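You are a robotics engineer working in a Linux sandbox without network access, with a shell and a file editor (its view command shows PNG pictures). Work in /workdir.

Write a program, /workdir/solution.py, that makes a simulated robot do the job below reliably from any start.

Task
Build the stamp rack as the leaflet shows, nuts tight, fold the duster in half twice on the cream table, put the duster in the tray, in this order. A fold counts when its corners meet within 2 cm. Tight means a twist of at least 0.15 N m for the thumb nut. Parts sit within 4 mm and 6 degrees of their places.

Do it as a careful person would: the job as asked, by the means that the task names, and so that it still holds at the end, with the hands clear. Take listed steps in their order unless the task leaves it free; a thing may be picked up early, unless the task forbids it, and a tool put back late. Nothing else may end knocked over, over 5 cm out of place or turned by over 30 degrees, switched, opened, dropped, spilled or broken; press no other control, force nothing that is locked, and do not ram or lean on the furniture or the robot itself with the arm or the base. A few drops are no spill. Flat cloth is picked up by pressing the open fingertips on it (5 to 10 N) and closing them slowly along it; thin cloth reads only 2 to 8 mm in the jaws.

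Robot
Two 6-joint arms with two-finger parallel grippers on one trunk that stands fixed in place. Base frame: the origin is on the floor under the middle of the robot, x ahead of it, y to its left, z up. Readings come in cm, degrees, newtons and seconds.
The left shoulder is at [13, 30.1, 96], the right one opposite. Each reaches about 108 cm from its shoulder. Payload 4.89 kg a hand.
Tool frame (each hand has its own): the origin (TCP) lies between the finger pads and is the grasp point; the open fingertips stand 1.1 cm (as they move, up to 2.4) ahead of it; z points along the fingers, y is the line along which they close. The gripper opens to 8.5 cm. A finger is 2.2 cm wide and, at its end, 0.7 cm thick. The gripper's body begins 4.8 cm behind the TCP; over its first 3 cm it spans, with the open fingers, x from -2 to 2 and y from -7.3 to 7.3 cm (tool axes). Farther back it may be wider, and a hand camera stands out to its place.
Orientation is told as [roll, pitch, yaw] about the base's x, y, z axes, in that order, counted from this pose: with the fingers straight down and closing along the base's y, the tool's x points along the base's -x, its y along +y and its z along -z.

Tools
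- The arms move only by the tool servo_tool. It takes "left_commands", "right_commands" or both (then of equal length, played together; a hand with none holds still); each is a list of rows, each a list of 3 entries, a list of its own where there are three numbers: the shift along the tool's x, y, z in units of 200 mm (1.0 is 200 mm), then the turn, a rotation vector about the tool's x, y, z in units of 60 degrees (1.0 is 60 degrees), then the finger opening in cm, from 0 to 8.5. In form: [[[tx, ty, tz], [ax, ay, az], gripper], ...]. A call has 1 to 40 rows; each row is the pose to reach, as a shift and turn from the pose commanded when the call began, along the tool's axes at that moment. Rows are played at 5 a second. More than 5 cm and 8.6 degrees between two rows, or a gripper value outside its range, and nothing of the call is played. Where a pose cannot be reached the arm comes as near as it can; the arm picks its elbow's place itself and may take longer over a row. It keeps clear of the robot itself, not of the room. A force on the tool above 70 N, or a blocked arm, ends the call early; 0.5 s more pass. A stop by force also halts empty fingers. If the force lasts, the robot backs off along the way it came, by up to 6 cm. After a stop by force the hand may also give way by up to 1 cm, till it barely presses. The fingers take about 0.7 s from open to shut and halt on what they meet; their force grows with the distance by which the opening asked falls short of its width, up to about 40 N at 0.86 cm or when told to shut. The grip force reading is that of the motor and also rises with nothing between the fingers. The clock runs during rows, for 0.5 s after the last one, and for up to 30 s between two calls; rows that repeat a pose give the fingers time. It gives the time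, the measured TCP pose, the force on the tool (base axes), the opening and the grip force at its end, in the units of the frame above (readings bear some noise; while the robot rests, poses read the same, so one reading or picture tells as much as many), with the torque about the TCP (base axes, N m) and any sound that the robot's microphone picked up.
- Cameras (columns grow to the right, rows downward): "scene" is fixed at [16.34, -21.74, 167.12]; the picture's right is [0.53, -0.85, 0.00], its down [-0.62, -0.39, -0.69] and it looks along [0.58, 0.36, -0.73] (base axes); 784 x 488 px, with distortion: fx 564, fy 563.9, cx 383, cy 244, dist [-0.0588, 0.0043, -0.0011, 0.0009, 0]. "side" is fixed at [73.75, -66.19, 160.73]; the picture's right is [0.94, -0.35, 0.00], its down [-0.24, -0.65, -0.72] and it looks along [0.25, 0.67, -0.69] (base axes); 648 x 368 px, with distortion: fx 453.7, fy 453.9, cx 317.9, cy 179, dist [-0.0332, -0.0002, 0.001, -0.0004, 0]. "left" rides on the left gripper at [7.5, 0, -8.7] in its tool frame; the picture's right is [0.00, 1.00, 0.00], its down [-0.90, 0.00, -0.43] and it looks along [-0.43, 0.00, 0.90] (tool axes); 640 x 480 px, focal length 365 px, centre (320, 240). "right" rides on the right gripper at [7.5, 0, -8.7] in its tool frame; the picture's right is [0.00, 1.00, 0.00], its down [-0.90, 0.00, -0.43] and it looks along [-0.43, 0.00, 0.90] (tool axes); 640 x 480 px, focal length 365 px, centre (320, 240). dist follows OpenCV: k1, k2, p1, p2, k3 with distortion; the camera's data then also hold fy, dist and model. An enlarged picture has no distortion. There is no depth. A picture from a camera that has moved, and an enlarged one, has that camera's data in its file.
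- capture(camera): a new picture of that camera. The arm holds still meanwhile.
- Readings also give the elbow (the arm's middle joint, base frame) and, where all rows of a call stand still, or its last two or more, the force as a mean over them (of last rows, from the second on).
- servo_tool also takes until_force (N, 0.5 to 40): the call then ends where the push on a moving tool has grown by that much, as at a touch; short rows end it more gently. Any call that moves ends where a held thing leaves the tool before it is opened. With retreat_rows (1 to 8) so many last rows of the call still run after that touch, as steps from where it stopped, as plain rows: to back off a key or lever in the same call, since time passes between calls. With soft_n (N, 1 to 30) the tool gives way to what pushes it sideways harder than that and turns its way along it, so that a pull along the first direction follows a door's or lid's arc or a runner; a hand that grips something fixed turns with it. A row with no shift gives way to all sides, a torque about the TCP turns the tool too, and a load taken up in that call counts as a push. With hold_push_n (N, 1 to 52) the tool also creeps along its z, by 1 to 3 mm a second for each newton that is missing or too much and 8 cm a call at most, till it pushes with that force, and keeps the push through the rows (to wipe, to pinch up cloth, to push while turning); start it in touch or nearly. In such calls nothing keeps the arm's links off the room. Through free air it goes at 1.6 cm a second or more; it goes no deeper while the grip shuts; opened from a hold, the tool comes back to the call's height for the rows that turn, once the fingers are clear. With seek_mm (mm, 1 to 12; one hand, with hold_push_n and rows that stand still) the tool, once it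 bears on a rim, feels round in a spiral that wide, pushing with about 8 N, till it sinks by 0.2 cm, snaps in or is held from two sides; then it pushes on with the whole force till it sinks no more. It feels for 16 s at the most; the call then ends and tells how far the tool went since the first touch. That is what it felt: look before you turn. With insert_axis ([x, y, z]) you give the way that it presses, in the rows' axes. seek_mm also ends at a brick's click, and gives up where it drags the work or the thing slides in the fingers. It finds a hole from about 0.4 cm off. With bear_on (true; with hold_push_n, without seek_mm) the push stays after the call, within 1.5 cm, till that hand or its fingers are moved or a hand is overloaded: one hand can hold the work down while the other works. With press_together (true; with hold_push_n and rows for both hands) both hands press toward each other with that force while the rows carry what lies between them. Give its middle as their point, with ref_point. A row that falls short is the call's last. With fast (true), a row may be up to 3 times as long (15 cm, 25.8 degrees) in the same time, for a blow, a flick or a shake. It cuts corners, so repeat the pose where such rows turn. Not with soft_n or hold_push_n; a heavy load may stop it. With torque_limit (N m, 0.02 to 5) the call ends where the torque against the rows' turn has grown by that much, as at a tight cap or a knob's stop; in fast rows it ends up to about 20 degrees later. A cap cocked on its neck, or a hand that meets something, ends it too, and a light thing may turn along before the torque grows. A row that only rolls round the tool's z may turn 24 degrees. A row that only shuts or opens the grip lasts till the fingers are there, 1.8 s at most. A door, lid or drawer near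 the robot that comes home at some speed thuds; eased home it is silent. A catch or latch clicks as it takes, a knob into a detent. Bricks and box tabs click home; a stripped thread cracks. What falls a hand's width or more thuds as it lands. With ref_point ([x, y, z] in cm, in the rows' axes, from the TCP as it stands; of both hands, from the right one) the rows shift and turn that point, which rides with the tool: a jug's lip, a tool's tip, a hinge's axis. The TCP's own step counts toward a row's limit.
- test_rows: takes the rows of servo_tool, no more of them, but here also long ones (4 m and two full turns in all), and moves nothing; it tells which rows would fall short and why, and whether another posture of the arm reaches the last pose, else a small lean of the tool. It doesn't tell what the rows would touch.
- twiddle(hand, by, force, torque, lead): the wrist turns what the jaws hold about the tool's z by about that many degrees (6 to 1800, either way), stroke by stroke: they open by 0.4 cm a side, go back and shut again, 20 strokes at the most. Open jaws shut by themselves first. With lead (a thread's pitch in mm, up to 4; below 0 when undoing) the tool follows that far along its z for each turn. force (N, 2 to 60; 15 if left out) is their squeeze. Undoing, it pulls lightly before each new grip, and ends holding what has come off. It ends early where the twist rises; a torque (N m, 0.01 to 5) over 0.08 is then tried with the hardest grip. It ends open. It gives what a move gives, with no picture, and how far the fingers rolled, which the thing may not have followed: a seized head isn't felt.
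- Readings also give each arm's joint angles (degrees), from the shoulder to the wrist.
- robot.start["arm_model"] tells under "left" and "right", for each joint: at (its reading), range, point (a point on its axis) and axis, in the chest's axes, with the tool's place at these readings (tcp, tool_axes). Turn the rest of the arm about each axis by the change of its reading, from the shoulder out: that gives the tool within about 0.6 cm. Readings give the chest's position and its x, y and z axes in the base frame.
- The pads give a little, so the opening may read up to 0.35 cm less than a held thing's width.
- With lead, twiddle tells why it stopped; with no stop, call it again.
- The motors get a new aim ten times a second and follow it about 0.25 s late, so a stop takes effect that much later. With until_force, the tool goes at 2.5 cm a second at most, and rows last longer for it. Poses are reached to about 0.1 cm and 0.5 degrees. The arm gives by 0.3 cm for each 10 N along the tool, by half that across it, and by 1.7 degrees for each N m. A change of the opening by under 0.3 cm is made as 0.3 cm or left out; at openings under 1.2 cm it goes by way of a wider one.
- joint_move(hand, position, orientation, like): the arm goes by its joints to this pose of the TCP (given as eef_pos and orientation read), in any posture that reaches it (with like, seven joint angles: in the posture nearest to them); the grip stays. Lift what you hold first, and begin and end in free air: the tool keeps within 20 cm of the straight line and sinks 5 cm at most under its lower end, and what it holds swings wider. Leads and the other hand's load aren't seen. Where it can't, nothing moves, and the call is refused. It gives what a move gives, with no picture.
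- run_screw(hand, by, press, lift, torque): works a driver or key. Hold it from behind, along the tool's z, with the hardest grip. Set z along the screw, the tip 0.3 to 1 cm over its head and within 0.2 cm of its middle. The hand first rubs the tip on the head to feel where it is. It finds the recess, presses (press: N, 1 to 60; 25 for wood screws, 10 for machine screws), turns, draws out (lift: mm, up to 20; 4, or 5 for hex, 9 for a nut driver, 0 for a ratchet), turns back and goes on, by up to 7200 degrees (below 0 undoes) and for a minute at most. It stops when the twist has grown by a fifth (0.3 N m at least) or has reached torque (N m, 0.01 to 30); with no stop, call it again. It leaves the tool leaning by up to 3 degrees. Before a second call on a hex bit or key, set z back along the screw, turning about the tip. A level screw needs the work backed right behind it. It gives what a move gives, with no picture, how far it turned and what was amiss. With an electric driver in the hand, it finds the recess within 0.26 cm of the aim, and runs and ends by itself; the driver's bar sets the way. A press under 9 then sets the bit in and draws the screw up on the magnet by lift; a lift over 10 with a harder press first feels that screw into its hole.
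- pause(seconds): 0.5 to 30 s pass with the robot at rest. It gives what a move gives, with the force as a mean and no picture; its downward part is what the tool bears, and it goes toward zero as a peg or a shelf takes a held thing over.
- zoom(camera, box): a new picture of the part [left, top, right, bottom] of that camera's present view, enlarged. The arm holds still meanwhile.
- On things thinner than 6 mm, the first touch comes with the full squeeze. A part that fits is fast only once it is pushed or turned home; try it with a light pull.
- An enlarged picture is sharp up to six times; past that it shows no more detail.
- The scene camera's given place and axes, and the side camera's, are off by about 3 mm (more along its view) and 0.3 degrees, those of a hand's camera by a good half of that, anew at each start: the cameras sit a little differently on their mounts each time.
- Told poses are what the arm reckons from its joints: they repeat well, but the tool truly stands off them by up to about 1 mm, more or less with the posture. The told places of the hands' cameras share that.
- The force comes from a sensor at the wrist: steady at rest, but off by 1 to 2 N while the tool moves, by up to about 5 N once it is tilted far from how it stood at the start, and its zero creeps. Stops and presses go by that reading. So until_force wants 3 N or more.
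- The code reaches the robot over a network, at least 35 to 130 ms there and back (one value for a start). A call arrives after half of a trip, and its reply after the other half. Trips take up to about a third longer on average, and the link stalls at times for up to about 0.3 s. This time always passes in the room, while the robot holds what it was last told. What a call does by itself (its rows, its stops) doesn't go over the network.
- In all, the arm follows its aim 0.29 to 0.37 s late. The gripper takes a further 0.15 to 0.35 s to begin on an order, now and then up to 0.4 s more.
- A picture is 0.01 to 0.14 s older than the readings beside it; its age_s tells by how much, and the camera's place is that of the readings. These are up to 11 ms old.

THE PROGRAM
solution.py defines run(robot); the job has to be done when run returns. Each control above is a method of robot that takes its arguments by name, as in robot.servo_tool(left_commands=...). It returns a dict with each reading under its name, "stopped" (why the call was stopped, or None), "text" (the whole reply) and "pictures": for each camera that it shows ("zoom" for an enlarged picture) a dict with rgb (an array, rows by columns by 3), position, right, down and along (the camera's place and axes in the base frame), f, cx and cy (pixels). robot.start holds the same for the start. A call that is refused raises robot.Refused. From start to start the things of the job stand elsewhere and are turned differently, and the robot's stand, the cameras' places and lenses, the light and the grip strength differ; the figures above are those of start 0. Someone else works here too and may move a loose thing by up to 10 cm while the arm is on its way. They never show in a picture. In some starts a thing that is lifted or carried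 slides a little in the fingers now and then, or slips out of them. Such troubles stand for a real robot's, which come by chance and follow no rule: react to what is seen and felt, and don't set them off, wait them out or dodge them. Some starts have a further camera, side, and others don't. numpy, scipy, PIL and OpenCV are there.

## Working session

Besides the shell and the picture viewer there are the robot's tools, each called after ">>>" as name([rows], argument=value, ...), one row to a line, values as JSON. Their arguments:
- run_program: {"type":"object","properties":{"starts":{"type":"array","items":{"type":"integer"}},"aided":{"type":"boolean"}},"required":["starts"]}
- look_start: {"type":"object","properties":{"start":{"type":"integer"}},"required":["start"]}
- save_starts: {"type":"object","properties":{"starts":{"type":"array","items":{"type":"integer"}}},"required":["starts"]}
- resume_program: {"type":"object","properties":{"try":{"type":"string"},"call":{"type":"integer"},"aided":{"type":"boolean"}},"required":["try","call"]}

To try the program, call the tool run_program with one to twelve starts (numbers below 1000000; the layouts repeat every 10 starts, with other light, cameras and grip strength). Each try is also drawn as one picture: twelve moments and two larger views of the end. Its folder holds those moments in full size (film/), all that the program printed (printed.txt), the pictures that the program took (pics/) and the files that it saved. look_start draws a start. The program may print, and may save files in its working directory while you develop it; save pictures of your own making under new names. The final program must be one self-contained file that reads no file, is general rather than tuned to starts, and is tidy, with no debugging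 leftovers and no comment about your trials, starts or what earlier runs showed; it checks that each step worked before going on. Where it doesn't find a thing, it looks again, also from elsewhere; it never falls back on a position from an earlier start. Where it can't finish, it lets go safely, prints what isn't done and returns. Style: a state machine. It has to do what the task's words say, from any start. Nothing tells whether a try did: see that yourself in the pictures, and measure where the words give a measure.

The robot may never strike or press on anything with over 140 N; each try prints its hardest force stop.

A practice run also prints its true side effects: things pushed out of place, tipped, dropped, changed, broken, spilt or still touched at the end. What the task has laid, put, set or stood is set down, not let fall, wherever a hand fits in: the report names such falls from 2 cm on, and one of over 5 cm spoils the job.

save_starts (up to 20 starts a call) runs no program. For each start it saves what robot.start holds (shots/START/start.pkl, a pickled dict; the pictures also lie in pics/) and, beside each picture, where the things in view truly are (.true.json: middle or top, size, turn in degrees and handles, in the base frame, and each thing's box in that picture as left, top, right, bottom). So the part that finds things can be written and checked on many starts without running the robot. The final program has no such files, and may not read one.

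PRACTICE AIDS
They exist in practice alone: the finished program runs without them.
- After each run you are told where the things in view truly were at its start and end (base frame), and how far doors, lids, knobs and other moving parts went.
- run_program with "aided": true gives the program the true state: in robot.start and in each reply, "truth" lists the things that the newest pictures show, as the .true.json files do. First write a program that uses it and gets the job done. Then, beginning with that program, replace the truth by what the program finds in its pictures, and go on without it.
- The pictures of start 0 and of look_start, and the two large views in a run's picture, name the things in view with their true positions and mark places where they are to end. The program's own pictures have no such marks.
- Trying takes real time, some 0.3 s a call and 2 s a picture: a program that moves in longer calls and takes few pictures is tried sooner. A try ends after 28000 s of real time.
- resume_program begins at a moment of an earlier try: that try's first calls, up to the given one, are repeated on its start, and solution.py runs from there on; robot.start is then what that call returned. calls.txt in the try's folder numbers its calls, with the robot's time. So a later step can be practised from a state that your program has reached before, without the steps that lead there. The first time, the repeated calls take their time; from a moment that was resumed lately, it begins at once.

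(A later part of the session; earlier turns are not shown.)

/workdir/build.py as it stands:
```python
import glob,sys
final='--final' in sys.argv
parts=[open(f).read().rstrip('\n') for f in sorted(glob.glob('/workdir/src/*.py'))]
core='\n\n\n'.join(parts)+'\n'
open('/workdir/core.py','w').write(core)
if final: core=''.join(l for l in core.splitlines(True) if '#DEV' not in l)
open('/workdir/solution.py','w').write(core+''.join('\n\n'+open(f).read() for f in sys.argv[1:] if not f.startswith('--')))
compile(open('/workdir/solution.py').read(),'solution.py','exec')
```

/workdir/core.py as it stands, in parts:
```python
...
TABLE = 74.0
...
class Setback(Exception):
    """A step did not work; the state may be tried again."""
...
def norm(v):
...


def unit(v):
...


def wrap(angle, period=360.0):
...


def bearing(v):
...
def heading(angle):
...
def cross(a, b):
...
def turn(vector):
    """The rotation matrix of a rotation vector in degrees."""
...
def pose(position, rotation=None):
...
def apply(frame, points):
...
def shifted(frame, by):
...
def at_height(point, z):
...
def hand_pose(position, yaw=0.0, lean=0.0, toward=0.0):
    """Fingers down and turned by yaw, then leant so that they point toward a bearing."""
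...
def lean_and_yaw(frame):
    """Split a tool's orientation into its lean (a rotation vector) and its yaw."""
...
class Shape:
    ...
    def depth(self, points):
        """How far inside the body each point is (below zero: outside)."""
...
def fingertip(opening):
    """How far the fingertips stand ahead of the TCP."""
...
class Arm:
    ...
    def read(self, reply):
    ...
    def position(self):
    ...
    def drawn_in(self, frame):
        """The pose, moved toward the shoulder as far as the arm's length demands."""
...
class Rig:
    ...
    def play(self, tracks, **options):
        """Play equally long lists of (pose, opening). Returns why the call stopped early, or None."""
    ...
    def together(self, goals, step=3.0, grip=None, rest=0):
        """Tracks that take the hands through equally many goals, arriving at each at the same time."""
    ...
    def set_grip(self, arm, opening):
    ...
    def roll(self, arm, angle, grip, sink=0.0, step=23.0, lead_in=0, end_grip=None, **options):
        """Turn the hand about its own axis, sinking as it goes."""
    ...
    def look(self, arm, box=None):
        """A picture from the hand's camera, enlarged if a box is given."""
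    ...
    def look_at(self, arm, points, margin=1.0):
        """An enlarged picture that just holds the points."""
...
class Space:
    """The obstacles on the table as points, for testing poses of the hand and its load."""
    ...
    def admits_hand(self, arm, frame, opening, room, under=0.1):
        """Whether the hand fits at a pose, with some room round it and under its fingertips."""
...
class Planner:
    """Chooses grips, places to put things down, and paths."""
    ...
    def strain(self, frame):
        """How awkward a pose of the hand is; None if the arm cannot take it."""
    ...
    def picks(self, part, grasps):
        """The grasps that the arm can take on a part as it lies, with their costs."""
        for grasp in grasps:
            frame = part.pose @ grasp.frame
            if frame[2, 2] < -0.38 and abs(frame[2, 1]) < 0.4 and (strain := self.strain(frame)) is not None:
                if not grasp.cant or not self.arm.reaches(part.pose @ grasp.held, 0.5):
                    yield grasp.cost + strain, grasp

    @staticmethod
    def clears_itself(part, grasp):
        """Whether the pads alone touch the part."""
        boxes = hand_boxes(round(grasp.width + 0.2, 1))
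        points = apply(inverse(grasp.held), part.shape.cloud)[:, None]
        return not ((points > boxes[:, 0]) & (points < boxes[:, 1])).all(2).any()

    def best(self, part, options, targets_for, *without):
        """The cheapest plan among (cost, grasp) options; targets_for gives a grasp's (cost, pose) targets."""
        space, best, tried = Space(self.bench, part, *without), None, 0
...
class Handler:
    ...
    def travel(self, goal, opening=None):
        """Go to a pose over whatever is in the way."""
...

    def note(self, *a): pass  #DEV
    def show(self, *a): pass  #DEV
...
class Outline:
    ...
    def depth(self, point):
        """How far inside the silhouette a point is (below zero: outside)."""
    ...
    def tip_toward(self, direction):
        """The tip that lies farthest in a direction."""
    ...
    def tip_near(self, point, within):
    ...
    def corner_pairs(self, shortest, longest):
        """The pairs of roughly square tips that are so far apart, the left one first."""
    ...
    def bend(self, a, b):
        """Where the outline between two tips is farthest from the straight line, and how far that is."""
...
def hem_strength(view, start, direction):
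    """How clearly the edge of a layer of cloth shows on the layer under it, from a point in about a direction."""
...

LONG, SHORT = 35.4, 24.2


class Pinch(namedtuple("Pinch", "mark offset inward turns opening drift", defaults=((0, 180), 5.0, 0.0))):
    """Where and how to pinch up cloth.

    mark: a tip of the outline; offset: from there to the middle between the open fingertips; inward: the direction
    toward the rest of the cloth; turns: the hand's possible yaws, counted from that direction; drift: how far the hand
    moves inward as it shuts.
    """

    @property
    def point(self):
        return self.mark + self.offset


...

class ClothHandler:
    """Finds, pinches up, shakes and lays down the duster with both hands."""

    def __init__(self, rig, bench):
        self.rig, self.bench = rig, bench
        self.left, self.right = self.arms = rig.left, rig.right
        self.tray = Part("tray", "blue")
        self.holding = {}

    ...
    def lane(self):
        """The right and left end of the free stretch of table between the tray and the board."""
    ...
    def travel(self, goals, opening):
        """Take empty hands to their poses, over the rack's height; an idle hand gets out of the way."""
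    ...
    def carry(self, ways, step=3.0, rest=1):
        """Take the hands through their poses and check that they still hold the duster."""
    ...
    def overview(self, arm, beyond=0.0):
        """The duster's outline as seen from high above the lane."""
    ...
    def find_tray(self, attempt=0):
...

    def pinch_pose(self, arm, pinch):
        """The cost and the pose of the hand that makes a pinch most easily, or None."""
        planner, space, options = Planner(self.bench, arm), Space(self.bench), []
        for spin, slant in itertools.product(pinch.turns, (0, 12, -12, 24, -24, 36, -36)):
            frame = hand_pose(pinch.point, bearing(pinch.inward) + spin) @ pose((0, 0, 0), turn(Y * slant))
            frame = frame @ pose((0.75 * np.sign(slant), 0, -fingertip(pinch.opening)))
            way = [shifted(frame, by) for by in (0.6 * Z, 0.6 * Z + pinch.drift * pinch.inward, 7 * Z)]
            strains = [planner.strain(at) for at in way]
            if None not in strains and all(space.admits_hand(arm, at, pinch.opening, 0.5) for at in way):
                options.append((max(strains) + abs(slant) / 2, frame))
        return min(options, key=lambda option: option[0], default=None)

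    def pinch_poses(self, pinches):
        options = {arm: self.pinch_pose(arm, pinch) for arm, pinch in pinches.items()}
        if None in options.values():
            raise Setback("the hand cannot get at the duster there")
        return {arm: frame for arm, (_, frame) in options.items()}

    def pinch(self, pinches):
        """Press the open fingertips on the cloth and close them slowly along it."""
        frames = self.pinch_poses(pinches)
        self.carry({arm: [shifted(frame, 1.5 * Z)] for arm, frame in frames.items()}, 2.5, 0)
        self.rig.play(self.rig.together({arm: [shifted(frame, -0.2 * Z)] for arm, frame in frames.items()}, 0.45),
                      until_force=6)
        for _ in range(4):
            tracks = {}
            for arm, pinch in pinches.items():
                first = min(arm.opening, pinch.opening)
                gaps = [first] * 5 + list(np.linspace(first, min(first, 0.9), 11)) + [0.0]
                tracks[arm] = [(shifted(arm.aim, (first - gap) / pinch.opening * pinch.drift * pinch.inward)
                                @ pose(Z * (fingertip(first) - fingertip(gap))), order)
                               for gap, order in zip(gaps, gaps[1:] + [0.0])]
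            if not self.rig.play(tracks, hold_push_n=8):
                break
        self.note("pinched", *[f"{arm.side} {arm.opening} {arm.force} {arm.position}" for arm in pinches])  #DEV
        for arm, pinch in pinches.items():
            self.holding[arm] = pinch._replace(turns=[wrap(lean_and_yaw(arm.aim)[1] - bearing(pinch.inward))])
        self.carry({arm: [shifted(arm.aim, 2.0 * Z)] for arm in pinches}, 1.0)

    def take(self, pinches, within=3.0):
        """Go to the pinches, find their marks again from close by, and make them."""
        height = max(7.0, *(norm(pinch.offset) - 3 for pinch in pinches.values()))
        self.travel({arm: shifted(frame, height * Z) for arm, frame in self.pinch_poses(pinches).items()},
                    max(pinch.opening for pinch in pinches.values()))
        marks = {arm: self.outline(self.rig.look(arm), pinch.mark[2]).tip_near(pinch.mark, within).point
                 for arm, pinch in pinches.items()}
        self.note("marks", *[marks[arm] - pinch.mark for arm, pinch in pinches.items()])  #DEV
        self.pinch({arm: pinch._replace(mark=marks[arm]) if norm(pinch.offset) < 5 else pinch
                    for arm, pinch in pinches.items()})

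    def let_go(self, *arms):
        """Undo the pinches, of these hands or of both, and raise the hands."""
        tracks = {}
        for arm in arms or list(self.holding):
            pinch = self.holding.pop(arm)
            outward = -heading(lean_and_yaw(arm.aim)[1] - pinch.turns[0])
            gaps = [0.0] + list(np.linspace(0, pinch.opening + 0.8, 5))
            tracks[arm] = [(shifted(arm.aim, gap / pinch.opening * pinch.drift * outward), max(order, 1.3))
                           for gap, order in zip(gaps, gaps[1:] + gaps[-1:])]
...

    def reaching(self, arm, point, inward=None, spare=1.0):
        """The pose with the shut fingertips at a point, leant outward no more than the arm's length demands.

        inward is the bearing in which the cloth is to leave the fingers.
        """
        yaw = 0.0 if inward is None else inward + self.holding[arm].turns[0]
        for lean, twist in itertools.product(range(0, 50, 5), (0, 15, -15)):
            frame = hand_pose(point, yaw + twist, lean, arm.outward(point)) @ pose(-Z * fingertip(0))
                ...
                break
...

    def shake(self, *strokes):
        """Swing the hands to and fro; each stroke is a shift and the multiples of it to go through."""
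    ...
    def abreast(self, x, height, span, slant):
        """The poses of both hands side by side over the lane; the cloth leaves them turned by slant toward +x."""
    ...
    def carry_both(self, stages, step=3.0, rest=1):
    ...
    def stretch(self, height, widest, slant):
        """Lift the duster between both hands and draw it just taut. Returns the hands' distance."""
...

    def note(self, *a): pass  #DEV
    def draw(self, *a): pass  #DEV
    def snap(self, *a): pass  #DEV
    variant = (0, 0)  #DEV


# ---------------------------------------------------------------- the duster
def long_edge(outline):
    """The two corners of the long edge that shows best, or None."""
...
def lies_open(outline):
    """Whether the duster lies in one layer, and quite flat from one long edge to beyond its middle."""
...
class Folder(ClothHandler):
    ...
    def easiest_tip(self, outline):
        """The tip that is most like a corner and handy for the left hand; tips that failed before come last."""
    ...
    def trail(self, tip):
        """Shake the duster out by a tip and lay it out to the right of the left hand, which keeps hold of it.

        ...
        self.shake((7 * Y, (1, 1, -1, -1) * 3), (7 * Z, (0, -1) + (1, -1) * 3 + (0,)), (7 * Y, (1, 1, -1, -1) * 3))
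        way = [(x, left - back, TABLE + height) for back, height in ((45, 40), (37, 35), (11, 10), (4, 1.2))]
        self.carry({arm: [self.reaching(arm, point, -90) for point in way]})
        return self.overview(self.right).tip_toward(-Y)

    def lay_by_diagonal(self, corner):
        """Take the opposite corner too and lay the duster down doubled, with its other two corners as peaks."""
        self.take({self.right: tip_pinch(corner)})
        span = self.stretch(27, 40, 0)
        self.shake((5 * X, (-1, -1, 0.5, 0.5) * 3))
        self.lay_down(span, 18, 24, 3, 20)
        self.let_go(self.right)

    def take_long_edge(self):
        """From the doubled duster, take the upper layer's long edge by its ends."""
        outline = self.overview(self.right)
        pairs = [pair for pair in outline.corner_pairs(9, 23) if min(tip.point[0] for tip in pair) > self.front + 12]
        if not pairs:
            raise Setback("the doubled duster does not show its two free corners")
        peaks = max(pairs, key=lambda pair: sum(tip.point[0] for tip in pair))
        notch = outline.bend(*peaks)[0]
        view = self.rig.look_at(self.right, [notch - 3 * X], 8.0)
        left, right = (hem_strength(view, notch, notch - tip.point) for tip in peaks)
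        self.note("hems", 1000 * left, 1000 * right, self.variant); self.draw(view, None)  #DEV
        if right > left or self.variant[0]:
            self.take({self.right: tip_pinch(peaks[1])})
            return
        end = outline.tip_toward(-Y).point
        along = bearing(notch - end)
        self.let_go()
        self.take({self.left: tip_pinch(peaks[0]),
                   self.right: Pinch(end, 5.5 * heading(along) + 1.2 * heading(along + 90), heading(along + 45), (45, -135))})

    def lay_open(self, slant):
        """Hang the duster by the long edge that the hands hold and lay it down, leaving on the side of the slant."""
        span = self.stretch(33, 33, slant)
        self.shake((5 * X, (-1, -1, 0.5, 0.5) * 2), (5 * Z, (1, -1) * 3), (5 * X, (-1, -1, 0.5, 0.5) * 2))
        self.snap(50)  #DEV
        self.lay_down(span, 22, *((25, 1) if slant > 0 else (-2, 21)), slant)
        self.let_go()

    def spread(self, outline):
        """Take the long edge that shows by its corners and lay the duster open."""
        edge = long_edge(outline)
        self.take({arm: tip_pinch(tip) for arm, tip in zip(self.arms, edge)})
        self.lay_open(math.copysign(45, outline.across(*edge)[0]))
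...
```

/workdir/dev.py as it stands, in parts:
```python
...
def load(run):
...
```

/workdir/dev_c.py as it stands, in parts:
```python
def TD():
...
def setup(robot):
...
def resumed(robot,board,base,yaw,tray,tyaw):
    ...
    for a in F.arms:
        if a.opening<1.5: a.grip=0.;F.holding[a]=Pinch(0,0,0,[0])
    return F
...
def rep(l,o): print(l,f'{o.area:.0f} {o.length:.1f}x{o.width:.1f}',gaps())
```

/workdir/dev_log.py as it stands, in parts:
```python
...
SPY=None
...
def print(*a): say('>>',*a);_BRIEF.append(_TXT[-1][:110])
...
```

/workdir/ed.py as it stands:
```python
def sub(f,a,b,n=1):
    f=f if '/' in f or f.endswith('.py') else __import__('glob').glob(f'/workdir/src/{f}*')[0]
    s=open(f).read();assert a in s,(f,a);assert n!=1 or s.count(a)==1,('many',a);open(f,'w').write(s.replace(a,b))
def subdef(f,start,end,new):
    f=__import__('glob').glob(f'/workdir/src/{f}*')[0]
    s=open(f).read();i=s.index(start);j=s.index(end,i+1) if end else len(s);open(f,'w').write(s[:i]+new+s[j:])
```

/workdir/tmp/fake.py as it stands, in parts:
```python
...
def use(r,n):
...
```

View /workdir/tmp/a.png

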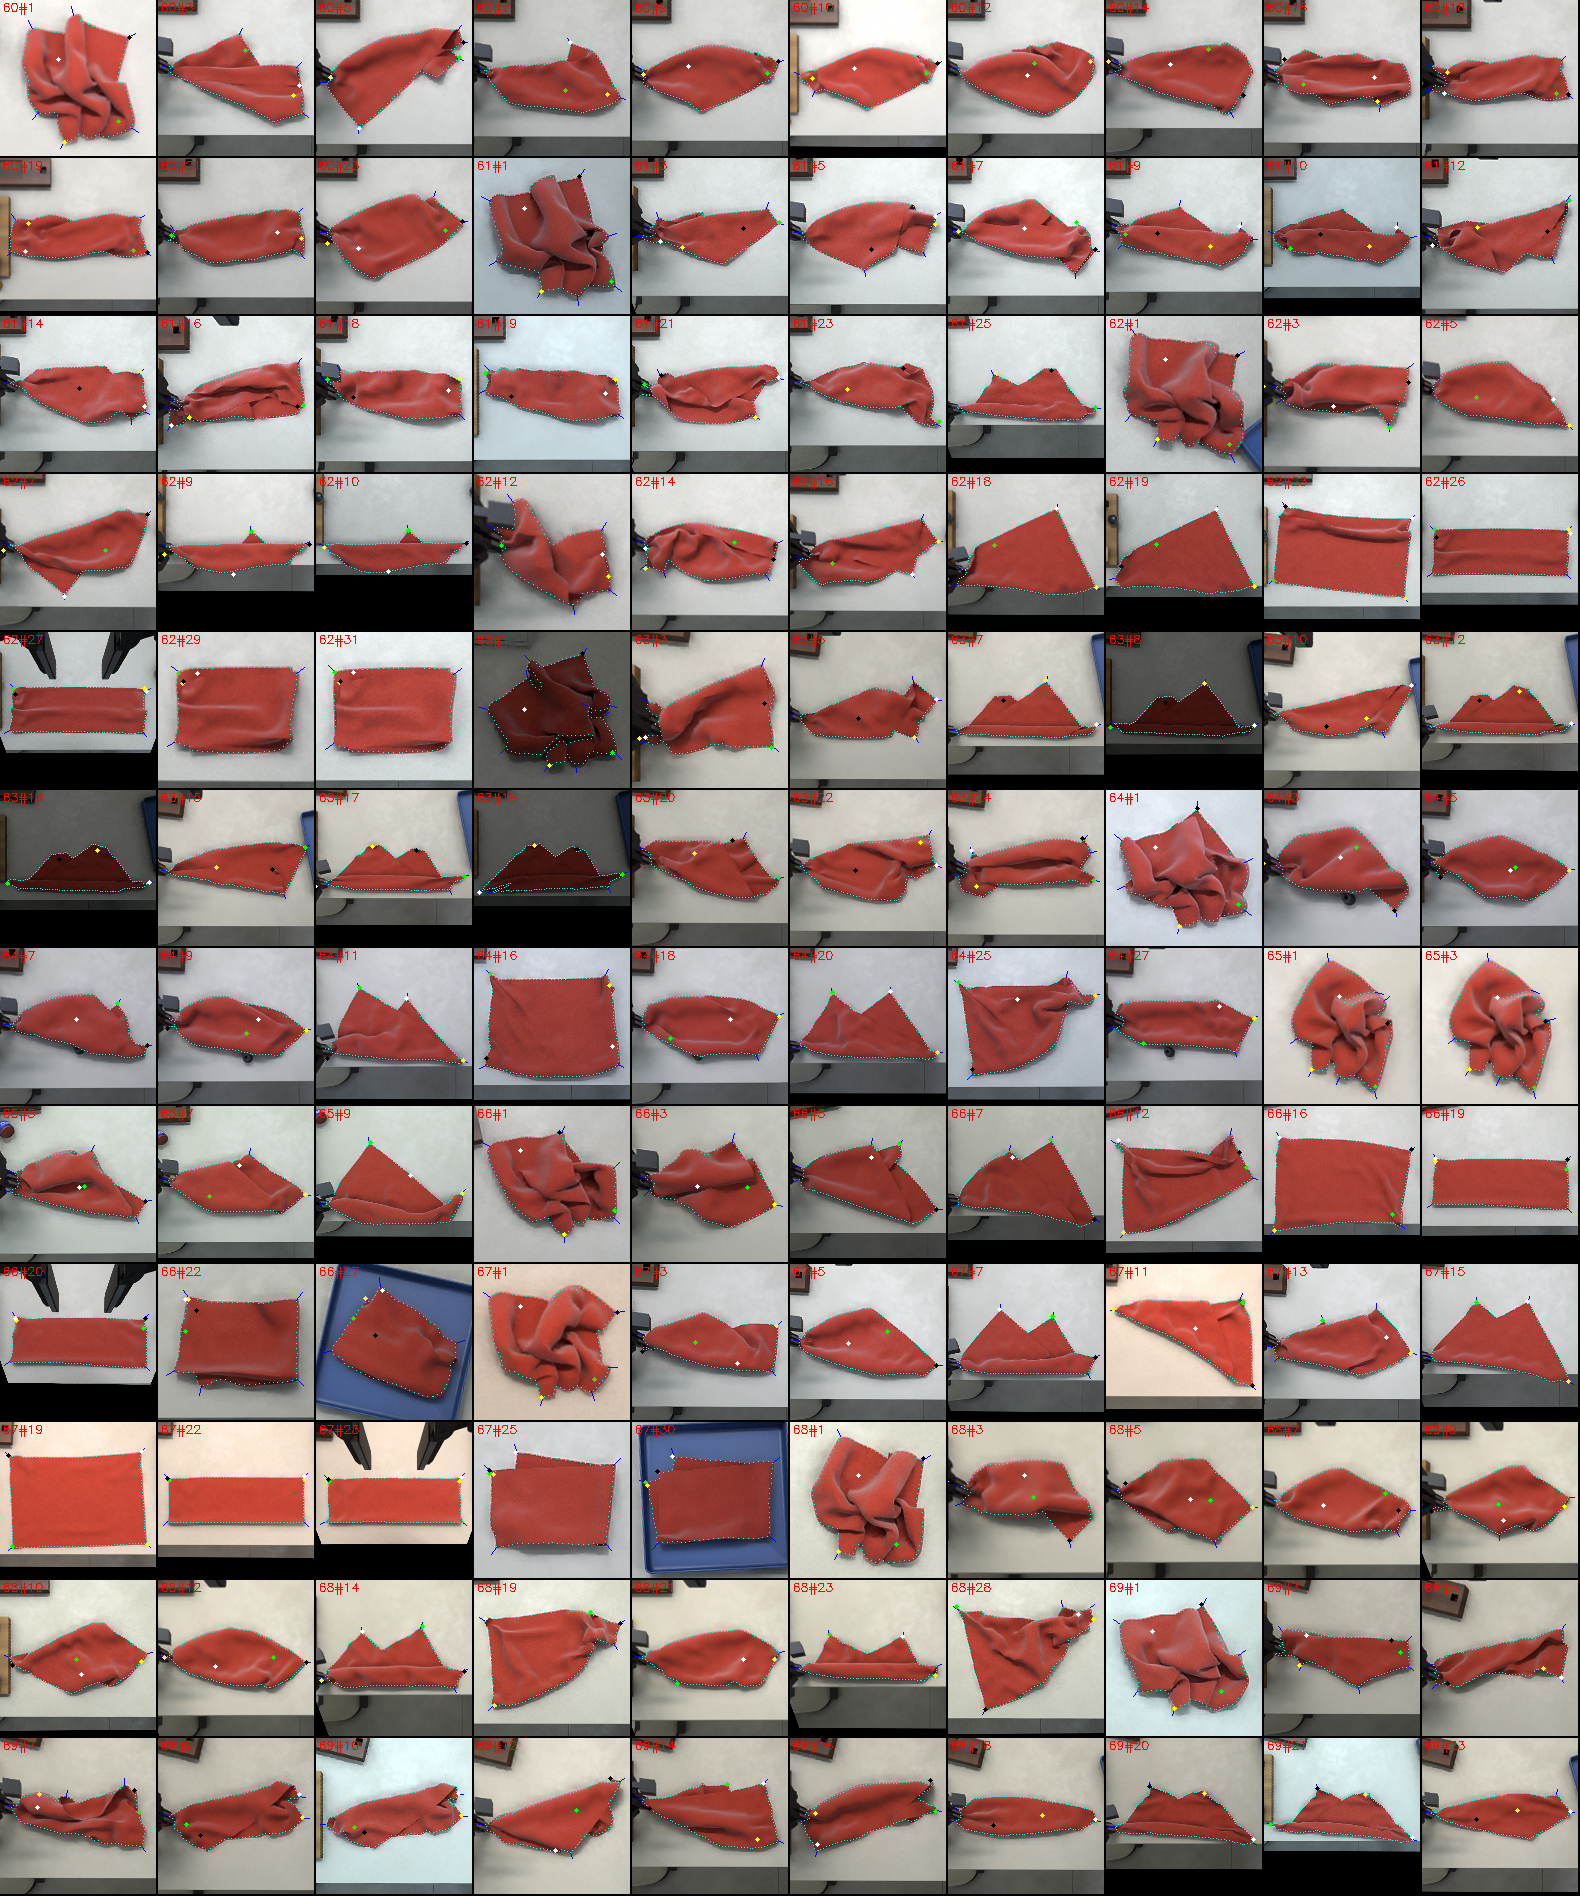

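```bash
cd /workdir; export PYTHONPATH=$PYTHONPATH:/workdir; for s in 61 62 63 64 65 66 67 68 69; do echo "$s: $(grep -h 'taut\|hems\|!!' runs/027_start$s/log.txt | sed 's/ [0-9]*s\]/]/' | cut -c1-60| tr '\n' ' ')"; done; cat > tmp/t2.py <<'E'
from dev import *
for s in (60,61,64,68,69):
    L=load(f'027_start{s}');out=[]
    P=[l for l in open(f'runs/027_start{s}/log.txt') if ' carry left' in l]
    for i,e in enumerate(L):
        if e['label']=='cloth' and e['outline'] is not None and e['views'][0]['eye'][2]>100 and i>2 and e['truth']:
            op=[l.split()[4] for l in P if int(l[1:].split()[0])<e['call']][-1]
            c=np.array(e['truth']['own_corners']);k=c[:,1].argmax()
            out.append(f"#{i} {op} {np.roll(norm(c-c[k]),-k)[1:].round().astype(int)}")
    print(s,' '.join(out))
E
python3 tmp/t2.py; rm -f tmp/a.png; python3 - <<'E'
from dev import *
import os
a=[]
for s in (62,64,66,67,68):
    L=load(f'027_start{s}');a.append(f'027_{s}:'+','.join(str(i) for i,e in enumerate(L) if e['label']=='snap'))
os.system('python3 cs.py -7 '+' '.join(a))
E
```

```text
61: [169] taut 37.96 1.95 37.63 [171] !! right hand out of reach, approached as far as the a 
62: [60] taut 38.69 3.25 38.15 [117] taut 37.87 3.90 37.22 [138] taut 30.81 3.70 30.20 [157] taut 32.43 2.45 32.02 
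63: [62] taut 39.83 1.90 39.52 [79] !! stopped in row 8 (left hand): the held thing left th [94] taut 39.94 2.10 39.59 [126] taut 39.87 1.95 39.55 
64: [19] !! stopped in row 5 (left hand): the held thing left th [88] taut 36.30 2.70 35.85 [97] hems 21.36 4.06 (0, 1) [108] taut 23.91 2.70 23.46 [137] taut 38.44 2.85 37.96 [146] hems 31.89 3.98 (0, 1) [157] taut 23.70 2.65 23.26 [185] taut 39.35 3.00 38.85 
65: [14] !! stopped in row 3 (left hand): the held thing left th [62] taut 38.40 2.85 37.92 
66: [53] taut 39.57 2.80 39.10 [62] hems 23.60 4.76 (0, 0) [73] taut 24.74 2.20 24.37 [75] !! right hand out of reach, approached as far as the ar [92] taut 29.50 2.75 29.04 [110] taut 32.12 1.25 31.91 
67: [53] taut 39.87 2.65 39.43 [62] hems 33.40 4.25 (1, 1) [70] taut 28.50 1.95 28.17 [99] taut 39.75 2.35 39.36 [108] hems 3.94 21.63 (1, 1) [116] taut 29.18 2.75 28.72 [134] taut 32.87 3.25 32.33 
68: [99] taut 38.99 2.85 38.52 [108] hems 27.50 4.69 (0, 0) [119] taut 23.36 2.60 22.92 [148] taut 34.77 3.00 34.27 [157] hems 28.81 7.24 (0, 0) [168] taut 23.80 2.10 23.45 
69: [124] !! stopped in row 8 (left hand): the held thing left t [140] taut 39.52 3.05 39.01 [157] !! stopped in row 10 (left hand): the held thing left  [172] taut 39.84 2.55 39.41 
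60 #3 0.24 [21 32 33] #5 0.36 [13 31 30] #7 0.27 [22 32 24] #9 0.33 [11 33 30] #10 0.33 [11 33 30] #12 0.24 [22 35 20] #14 0.24 [15 34 24] #16 0.24 [ 7 24 22] #18 0.24 [31 28  5] #19 0.24 [31 28  7] #21 0.21 [ 3 35 29] #23 0.39 [ 7 32 28]
61 #3 0.37 [20 29  5] #5 0.22 [33 33 19] #7 0.33 [15 33 28] #9 0.33 [21 28  8] #10 0.33 [21 29  9] #12 0.33 [26 33 12] #14 0.3 [33 34 18] #16 0.52 [30 31  5] #18 0.22 [31 28  7] #19 0.22 [31 29  8] #21 0.44 [28 33  6] #23 0.37 [28 38 14] #25 0.37 [31 42 17]
64 #3 0.48 [14 25 17] #5 0.2 [19 33 18] #7 0.28 [19 36 29] #9 0.32 [20 36 24] #11 0.32 [20 35 26] #16 0.28 [19 32 28] #18 0.28 [10 38 25] #20 0.28 [19 39 31] #25 0.28 [32 14 21] #27 0.28 [11 38 28]
68 #3 0.4 [14 24 15] #5 0.32 [20 29 15] #7 0.24 [15 33 30] #9 0.24 [17 34 18] #10 0.24 [17 34 18] #12 0.35 [13 37 29] #14 0.35 [17 37 30] #19 0.29 [30 23 19] #21 0.4 [12 36 28] #23 0.4 [15 39 31] #28 0.24 [31 27 24]
69 #3 0.38 [ 7 22 24] #5 0.53 [28 33  6] #7 0.35 [22 22  3] #9 0.35 [26 26  4] #10 0.35 [25 26  3] #12 0.28 [19 33 24] #14 0.21 [20 28 29] #16 0.45 [ 7 28 28] #18 0.28 [26 41 13] #20 0.28 [30 41 18] #21 0.28 [30 42 17] #23 0.24 [27 42 15]
```

View /workdir/tmp/a.png

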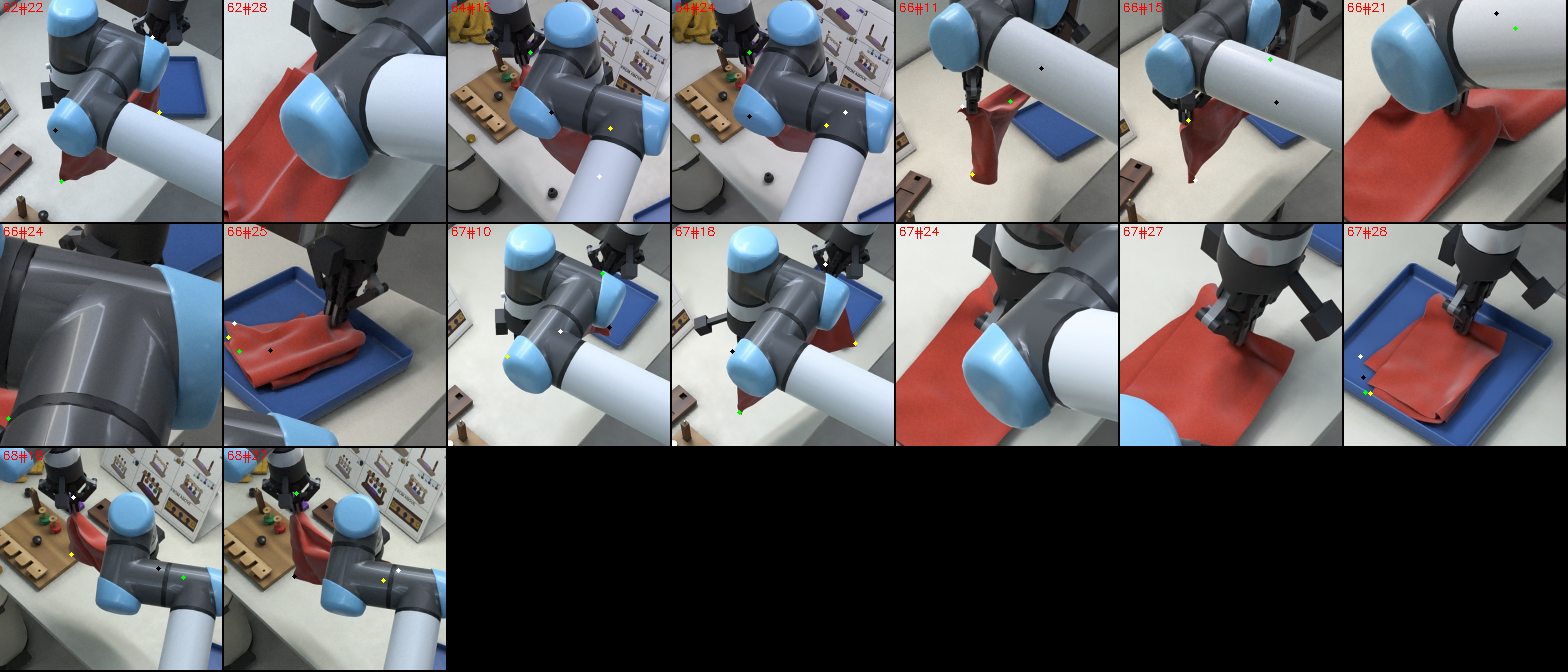

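```bash
cd /workdir; export PYTHONPATH=$PYTHONPATH:/workdir; grep -h marks runs/027_start6[267]/log.txt | tail -22 | cut -c1-80 | tr '\n' ';'
python3 - <<'E'
from ed import *
subdef('80','class Pinch','class ClothHandler','''class Pinch(namedtuple("Pinch", "mark offset inward layers", defaults=(0,))):
    """Where and how to pinch up cloth.

    mark: a tip of the outline; offset: from there to the middle between the open fingertips; inward: the direction
    toward the rest of the cloth. Both fingers close on the top layer, across that direction, unless a number of layers
    is given: then the outer finger pushes their edges up against the inner one, which stays where it is.
    """

    @property
    def point(self):
        return self.mark + self.offset

    def drift(self, closing):
        """How far the hand moves inward while the fingers close by so much."""
        return closing / 2 if self.layers else 0.0


# spin: the hand's yaw, counted from the direction in which the cloth leaves it.
Hold = namedtuple("Hold", "pinch spin")


def tip_pinch(tip):
    return Pinch(tip.point, 3.2 * tip.inward, tip.inward)


def end_pinch(outline, corner, other, layers):
    """All layers at the middle of the edge between two corners."""
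    inward = outline.across(corner, other)
    return Pinch(corner.point, (other.point - corner.point) / 2 + GATHER / 2 * inward, inward, layers)


''')
sub('80','LONG, SHORT = 35.4, 24.2\n','LONG, SHORT = 35.4, 24.2\nGATHER = 5.0\n')
subdef('80','    def pinch_pose(','    def pinch_poses','''    def pinch_pose(self, arm, pinch):
        """The cost and the pose of the hand that makes a pinch most easily, or None."""
        planner, space, options, inward = Planner(self.bench, arm), Space(self.bench), [], bearing(pinch.inward)
        for spin, slant in itertools.product((90, -90) if pinch.layers else (0, 180), (0, 12, -12, 24, -24, 36, -36)):
            frame = hand_pose(pinch.point, inward + spin, self.TILT * pinch.layers, inward) @ pose((0, 0, 0), turn(Y * slant))
            frame = frame @ pose((0.75 * np.sign(slant), 0, -fingertip(GATHER)))
            way = [shifted(frame, by) for by in (0.6 * Z, 0.6 * Z + pinch.drift(GATHER) * pinch.inward, 7 * Z)]
            strains = [planner.strain(at) for at in way]
            if None not in strains and all(space.admits_hand(arm, at, GATHER, 0.5) for at in way):
                options.append((max(strains) + abs(slant) / 2, frame))
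        return min(options, key=lambda option: option[0], default=None)

''')
subdef('80','    def pinch(self','    def reaching','''    def pinch(self, pinches):
        """Press the open fingertips on the cloth and close them slowly along it."""
        frames = self.pinch_poses(pinches)
        self.carry({arm: [shifted(frame, 1.5 * Z)] for arm, frame in frames.items()}, 2.5, 0)
        self.rig.play(self.rig.together({arm: [shifted(frame, -0.2 * Z)] for arm, frame in frames.items()}, 0.45),
                      until_force=6)
        for _ in range(4):
            tracks = {}
            for arm, pinch in pinches.items():
                first = min(arm.opening, GATHER)
                gaps = [first] * 5 + list(np.linspace(first, min(first, 0.9), 11)) + [0.0]
                tracks[arm] = [(shifted(arm.aim, pinch.drift(first - gap) * pinch.inward)
                                @ pose(Z * (fingertip(first) - fingertip(gap))), order)
                               for gap, order in zip(gaps, gaps[1:] + [0.0])]
            if not self.rig.play(tracks, hold_push_n=8):
                break
        self.note("pinched", *[f"{arm.side} {arm.opening} {arm.force} {arm.position} {norm(lean_and_yaw(arm.aim)[0]):.0f}" for arm in pinches])  #DEV
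        for arm, pinch in pinches.items():
            self.holding[arm] = Hold(pinch, wrap(lean_and_yaw(arm.aim)[1] - bearing(pinch.inward)))
        self.carry({arm: [shifted(arm.aim, 2.0 * Z + 0.6 * pinch.inward)] for arm, pinch in pinches.items()}, 1.0)

    def aimed(self, arm, pinch, within):
        """A pinch, set right by a look from close by."""
        outline = self.outline(self.rig.look(arm), pinch.mark[2])
        self.note("mark", outline.tip_near(pinch.mark, 99).point - pinch.mark)  #DEV
        pinch = pinch._replace(mark=outline.tip_near(pinch.mark, within).point)
        if not pinch.layers:
            return pinch
        finger = [pinch.point - GATHER / 2 * pinch.inward + side * cross(Z, pinch.inward) for side in (-1, 0, 1)]
        return pinch._replace(offset=pinch.offset - (max(map(outline.depth, finger)) + 0.35) * pinch.inward)

    def take(self, pinches, within=3.0):
        """Go to the pinches, look again, and make them."""
        height = max(7.0, *(norm(pinch.offset) - 3 for pinch in pinches.values()))
        self.travel({arm: shifted(frame, height * Z) for arm, frame in self.pinch_poses(pinches).items()}, GATHER)
        self.pinch({arm: self.aimed(arm, pinch, within) for arm, pinch in pinches.items()})

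    def let_go(self, *arms):
        """Undo the pinches, of these hands or of both, and raise the hands."""
        tracks = {}
        for arm in arms or list(self.holding):
            pinch, spin = self.holding.pop(arm)
            outward = -heading(lean_and_yaw(arm.aim)[1] - spin)
            gaps = [0.0] + list(np.linspace(0, GATHER + 0.8, 5))
            tracks[arm] = [(shifted(arm.aim, pinch.drift(gap) * outward), max(order, 1.3))
                           for gap, order in zip(gaps, gaps[1:] + gaps[-1:])]
        self.rig.play(tracks)
        self.carry({arm: [arm.drawn_in(arm.aim @ pose(-6 * Z))] for arm in tracks}, 2.0, 0)

''')
sub('80','self.holding[arm].turns[0]','self.holding[arm].spin')
subdef('80','    @staticmethod\n    def descent','    def note','''    def draw_on(self, span, last, slant):
        """Draw what hangs between the hands over the table's front edge, which wipes it smooth, and lay it down.

        The hands go up to last cm beyond the edge, or as far as the rack leaves room for them.
        """
        space = Space(self.bench)
        while last > 15 and not all(space.admits_hand(arm, shifted(frame, up * Z), GATHER + 0.8, 0.5) for up in (0, 3, 6)
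                                    for arm, frame in self.abreast(self.front + last, 1.2, span, slant).items()):
            last -= 0.5
        self.note("last", last)  #DEV
        way = (-12, self.left.position[2] - TABLE - 3), (-12, 13), (-6, 7), (last - 5, 4), (last, 1.2)
        stages = [self.abreast(self.front + x, height, span, slant) for x, height in way]
        self.carry_both(stages[:3], 3.5, 0)
        self.carry_both(stages[3:], 2.0)

''')
sub('80','    variant = (0, 0)  #DEV\n','    variant = (0, 0)  #DEV\n    TILT = 1.3\n')
sub('85','''        way = [(x, left - back, TABLE + height) for back, height in ((45, 40), (37, 35), (11, 10), (4, 1.2))]
        self.carry({arm: [self.reaching(arm, point, -90) for point in way]})
        return self.overview(self.right).tip_toward(-Y)
''','''        way = [(x, left + y, TABLE + height) for y, height in ((-44, 43), (-22, 20), (2, 12))]
        self.carry({arm: [self.reaching(arm, point, -90) for point in way]})
        return self.overview(self.right).tip_toward(-Y)

    def drop_trail(self):
        self.carry({self.left: [self.reaching(self.left, (self.front + 14, self.lane[1] + y, TABLE + height), -90)
                                for y, height in ((-3, 11), (-5, 2))]})
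        self.let_go()
''')
subdef('85','    def lay_by_diagonal',None,'''    def lay_by_diagonal(self, corner):
        """Take the opposite corner too and lay the duster down doubled, with its other two corners as peaks."""
        self.take({self.right: tip_pinch(corner)})
        span = self.stretch(29, 40.5, 0)
        self.shake((4 * Z, (1, -1) * 3))
        self.draw_on(span - 0.3, 23, -15)
        self.let_go(self.right)

    def upper_peak(self):
        """The free corner of the doubled duster's upper layer, and whether a long edge joins it to the left hand."""
        outline = self.overview(self.right)
        pairs = [pair for pair in outline.corner_pairs(7, 25) if max(tip.point[0] for tip in pair) < self.front + 13]
        if not pairs:
            raise Setback("the doubled duster does not show its two free corners")
        peaks = min(pairs, key=lambda pair: sum(tip.point[0] for tip in pair))
        notch = outline.bend(*peaks)[0]
        view = self.rig.look_at(self.right, [notch + 3 * X], 8.0)
        left, right = (hem_strength(view, notch, notch - tip.point) for tip in peaks)
        self.note("hems", 1000 * left, 1000 * right); self.draw(view, None)  #DEV
        return peaks[int(right > left)], right > left

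    def lay_open(self, slant):
        """Hang the duster by the long edge that the hands hold and lay it down."""
        span = self.stretch(33, 33, slant)
        self.shake((4 * Z, (1, -1) * 3))
        self.draw_on(span, 24, slant)
        self.let_go()

    def spread(self, outline):
        """Take the long edge that shows by its corners and lay the duster open."""
        edge = long_edge(outline)
        self.take({arm: tip_pinch(tip) for arm, tip in zip(self.arms, edge)})
        self.lay_open(-45 if outline.across(*edge)[0] < 0 else 0)

    def fold_lengthwise(self, outline):
        """Lift the open duster by the middles of its short edges, so that it hangs doubled, and lay it down so."""
        a, b = long_edge(outline)
        along, across, pinches = unit(b.point - a.point), outline.across(a, b), {}
        for arm, tip, inward in zip(self.arms, (a, b), (along, -along)):
            inset = 1.8 - outline.depth(tip.point + SHORT / 2 * across)
            pinches[arm] = Pinch(tip.point, SHORT / 2 * across + inset * inward, inward)
        self.take(pinches, 1.5)
        span = self.stretch(19, 34, 0)
        self.shake((3 * Z, (1, -1) * 3))
        self.draw_on(span, 17, 0)
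        self.let_go()

    def take_end(self, arm, outline, side, layers):
        for self.TILT in self.variant:  #DEV
            corner, other = (outline.tip_toward(x * X + side * Y) for x in (-1, 1))
            try:  #DEV
                self.take({arm: end_pinch(outline, corner, other, layers)}, 2.0)
            except Slipped: pass  #DEV
            print("end", layers, self.TILT, arm.opening); self.draw(self.rig.look(arm), None)  #DEV
            if arm.opening > 0.17 * layers or self.TILT == self.variant[-1]: break  #DEV
            self.carry({arm: [shifted(arm.aim, -1.2 * Z - 0.6 * self.holding[arm].pinch.inward)]}) if arm.opening > .05 else 0  #DEV
            self.let_go(); outline = self.overview(arm)  #DEV
        return outline  #DEV

    def fold_across(self, outline):
        """Turn the strip's left end over onto its right end."""
        arm = self.left
        outline = self.take_end(arm, outline, 1, 2)
        a, b = (outline.tip_toward(x * X - Y) for x in (-1, 1))
        along, start = -outline.across(a, b), apply(arm.aim, Z * fingertip(0))
        end = at_height((a.point + b.point) / 2 - 4.4 * along, TABLE + 2.0)
        yaw = bearing(along) + self.holding[arm].spin
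        way = [hand_pose(start + share * (end - start) + height * Z, yaw, lean, bearing(-along)) @ pose(-Z * fingertip(0))
               for share, height, lean in ((0.13, 4, 0), (0.37, 7, 10), (0.6, 7, 25), (0.85, 3, 38), (1, 0, 38))]
        self.carry({arm: way}, 1.5, 2)
        self.draw(self.rig.look(arm), None)  #DEV
        self.holding = {}
        self.rig.set_grip(arm, 3.0)
        self.carry({arm: [shifted(arm.aim @ pose(-7 * Z), along)]}, 1.5, 0)

    def put_in_tray(self, outline):
        """Take the folded duster by its open end, so that the corners stay together, and lay it along the tray."""
        arm = self.right
        self.take_end(arm, outline, -1, 4)
        direction, inward = heading(wrap(self.tray.yaw + 90, 90) - 90), self.holding[arm].pinch.inward
        way = [self.reaching(arm, self.tray.pose[:3, 3] + place * direction + height * Z, bearing(-direction))
               for place, height in ((-13, 19), (-11, 15), (-5, 10.5), (1, 5.5), (4.3, 2.1))]
        self.carry({arm: [arm.drawn_in(shifted(arm.aim, by)) for by in (9 * Z + 5 * inward, 17 * Z)] + way[:1]}, 2.0, 3)
        self.draw(self.rig.look(arm), None)  #DEV
        self.carry({arm: way[1:]}, 1.5)
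        self.draw(self.rig.look(arm), None)  #DEV
        self.let_go()
''')
s=open('dev_c.py').read().replace("Pinch(0,0,0,[0])","Hold(Pinch(0,0,0),0)");open('dev_c.py','w').write(s)
E
cat > dev_e4.py <<'E'
def main(robot):
    SPY.limit=480;SPY.wall=1500
    F=setup(robot);L,R=F.arms;h=int(abs(robot.start['left_eef_pos'][0])*100);F.variant=[(0.,1.3,2.2),(1.3,2.2,0.),(2.2,1.3,0.)][h%3];tip=None
    for attempt in range(8):
      try:
        if tip is None:
            o=F.overview(L,10 if attempt==0 else 0)
            if attempt: rep('view',o)
            if lies_open(o):
                F.fold_lengthwise(o);o=F.overview(L);rep('fold1',o)
                F.fold_across(o);o=F.overview(R);rep('fold2',o)
                F.put_in_tray(o);o=F.outline(F.find_tray(),74.8);rep('tray',o);return
            if o.area>500 and long_edge(o): F.spread(o);continue
            tip=F.easiest_tip(o)
        ls=[]
        for k in range(4):
            tip=F.trail(tip);c=np.array(TD()['own_corners']);ls.append((round(float(norm((tip.point-L.position)[:2])),1),int(norm(c-L.position).min()+.5),int(norm(c-tip.point).min()+.5)))
            if ls[-1][0]>31: break
            F.drop_trail()
        print('trails',ls)
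        if not F.holding: continue
        F.lay_by_diagonal(tip);tip,ok=F.upper_peak()
        if ok: F.take({R:tip_pinch(tip)});F.lay_open(0);tip=None
        else: F.let_go()
      except Setback as e:
        print(e);tip=None
        if F.holding: F.let_go()
E
cat > tmp/fake_main.py <<'E'
S.print=lambda *a:0
F.variant=(1.3,2.2)
o=use('013',1);t=F.easiest_tip(o);F.trail(t);F.drop_trail();F.trail(t)
o=use('026',8);F.lay_by_diagonal(o.tip_toward(-Y));F.let_go()
o=use('019',0);F.spread(o)
o=use('019',10);F.fold_lengthwise(o)
o=use('022',4);F.fold_across(o)
o=use('024',3);F.put_in_tray(o)
print([t for t in S._TXT if 'last' in t])
E
python3 build.py dev_log.py dev_c.py dev_e4.py; python3 tmp/fake.py 2>&1 | tail -12 | cut -c1-200
```

```text
[132 381s] marks [-0.25  0.3   0.  ] [ 0.26 -0.16  0.  ];[151 427s] marks [-0.84  0.2   0.  ] [-0.28 -0.14  0.  ];[167 470s] marks [-0.05 -0.08  0.  ];[186 518s] marks [-0.04 -0.37  0.  ];[22 32s] marks [ 0.32 -0.1   0.  ];[35 78s] marks [-0.04  0.04  0.  ];[47 124s] marks [ 0.01 -0.02  0.  ];[67 168s] marks [ 0.72 -0.52  0.  ] [0.38 0.27 0.  ];[86 210s] marks [0.09 0.18 0.  ] [ 0.13 -0.16  0.  ];[104 256s] marks [0.79 0.16 0.  ] [0.6  0.03 0.  ];[120 297s] marks [0.55 0.32 0.  ];[135 346s] marks [0.03 0.37 0.  ];[22 33s] marks [ 0.1  -0.25  0.  ];[36 79s] marks [ 0.17 -0.07  0.  ];[47 118s] marks [ 0.06 -0.18  0.  ];[64 159s] marks [0.15 0.01 0.  ];[82 210s] marks [-0.01 -0.01  0.  ];[93 250s] marks [-0.15 -0.04  0.  ];[110 296s] marks [0.2  0.12 0.  ];[128 348s] marks [-0.9  0.4  0. ] [-0.38 -0.07  0.  ];[144 392s] marks [0.1  0.18 0.  ];[159 435s] marks [ 0.61 -0.27  0.  ];['[0 0s] last 20.50', '[0 0s] last 21.00', '[0 0s] last 17']
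```

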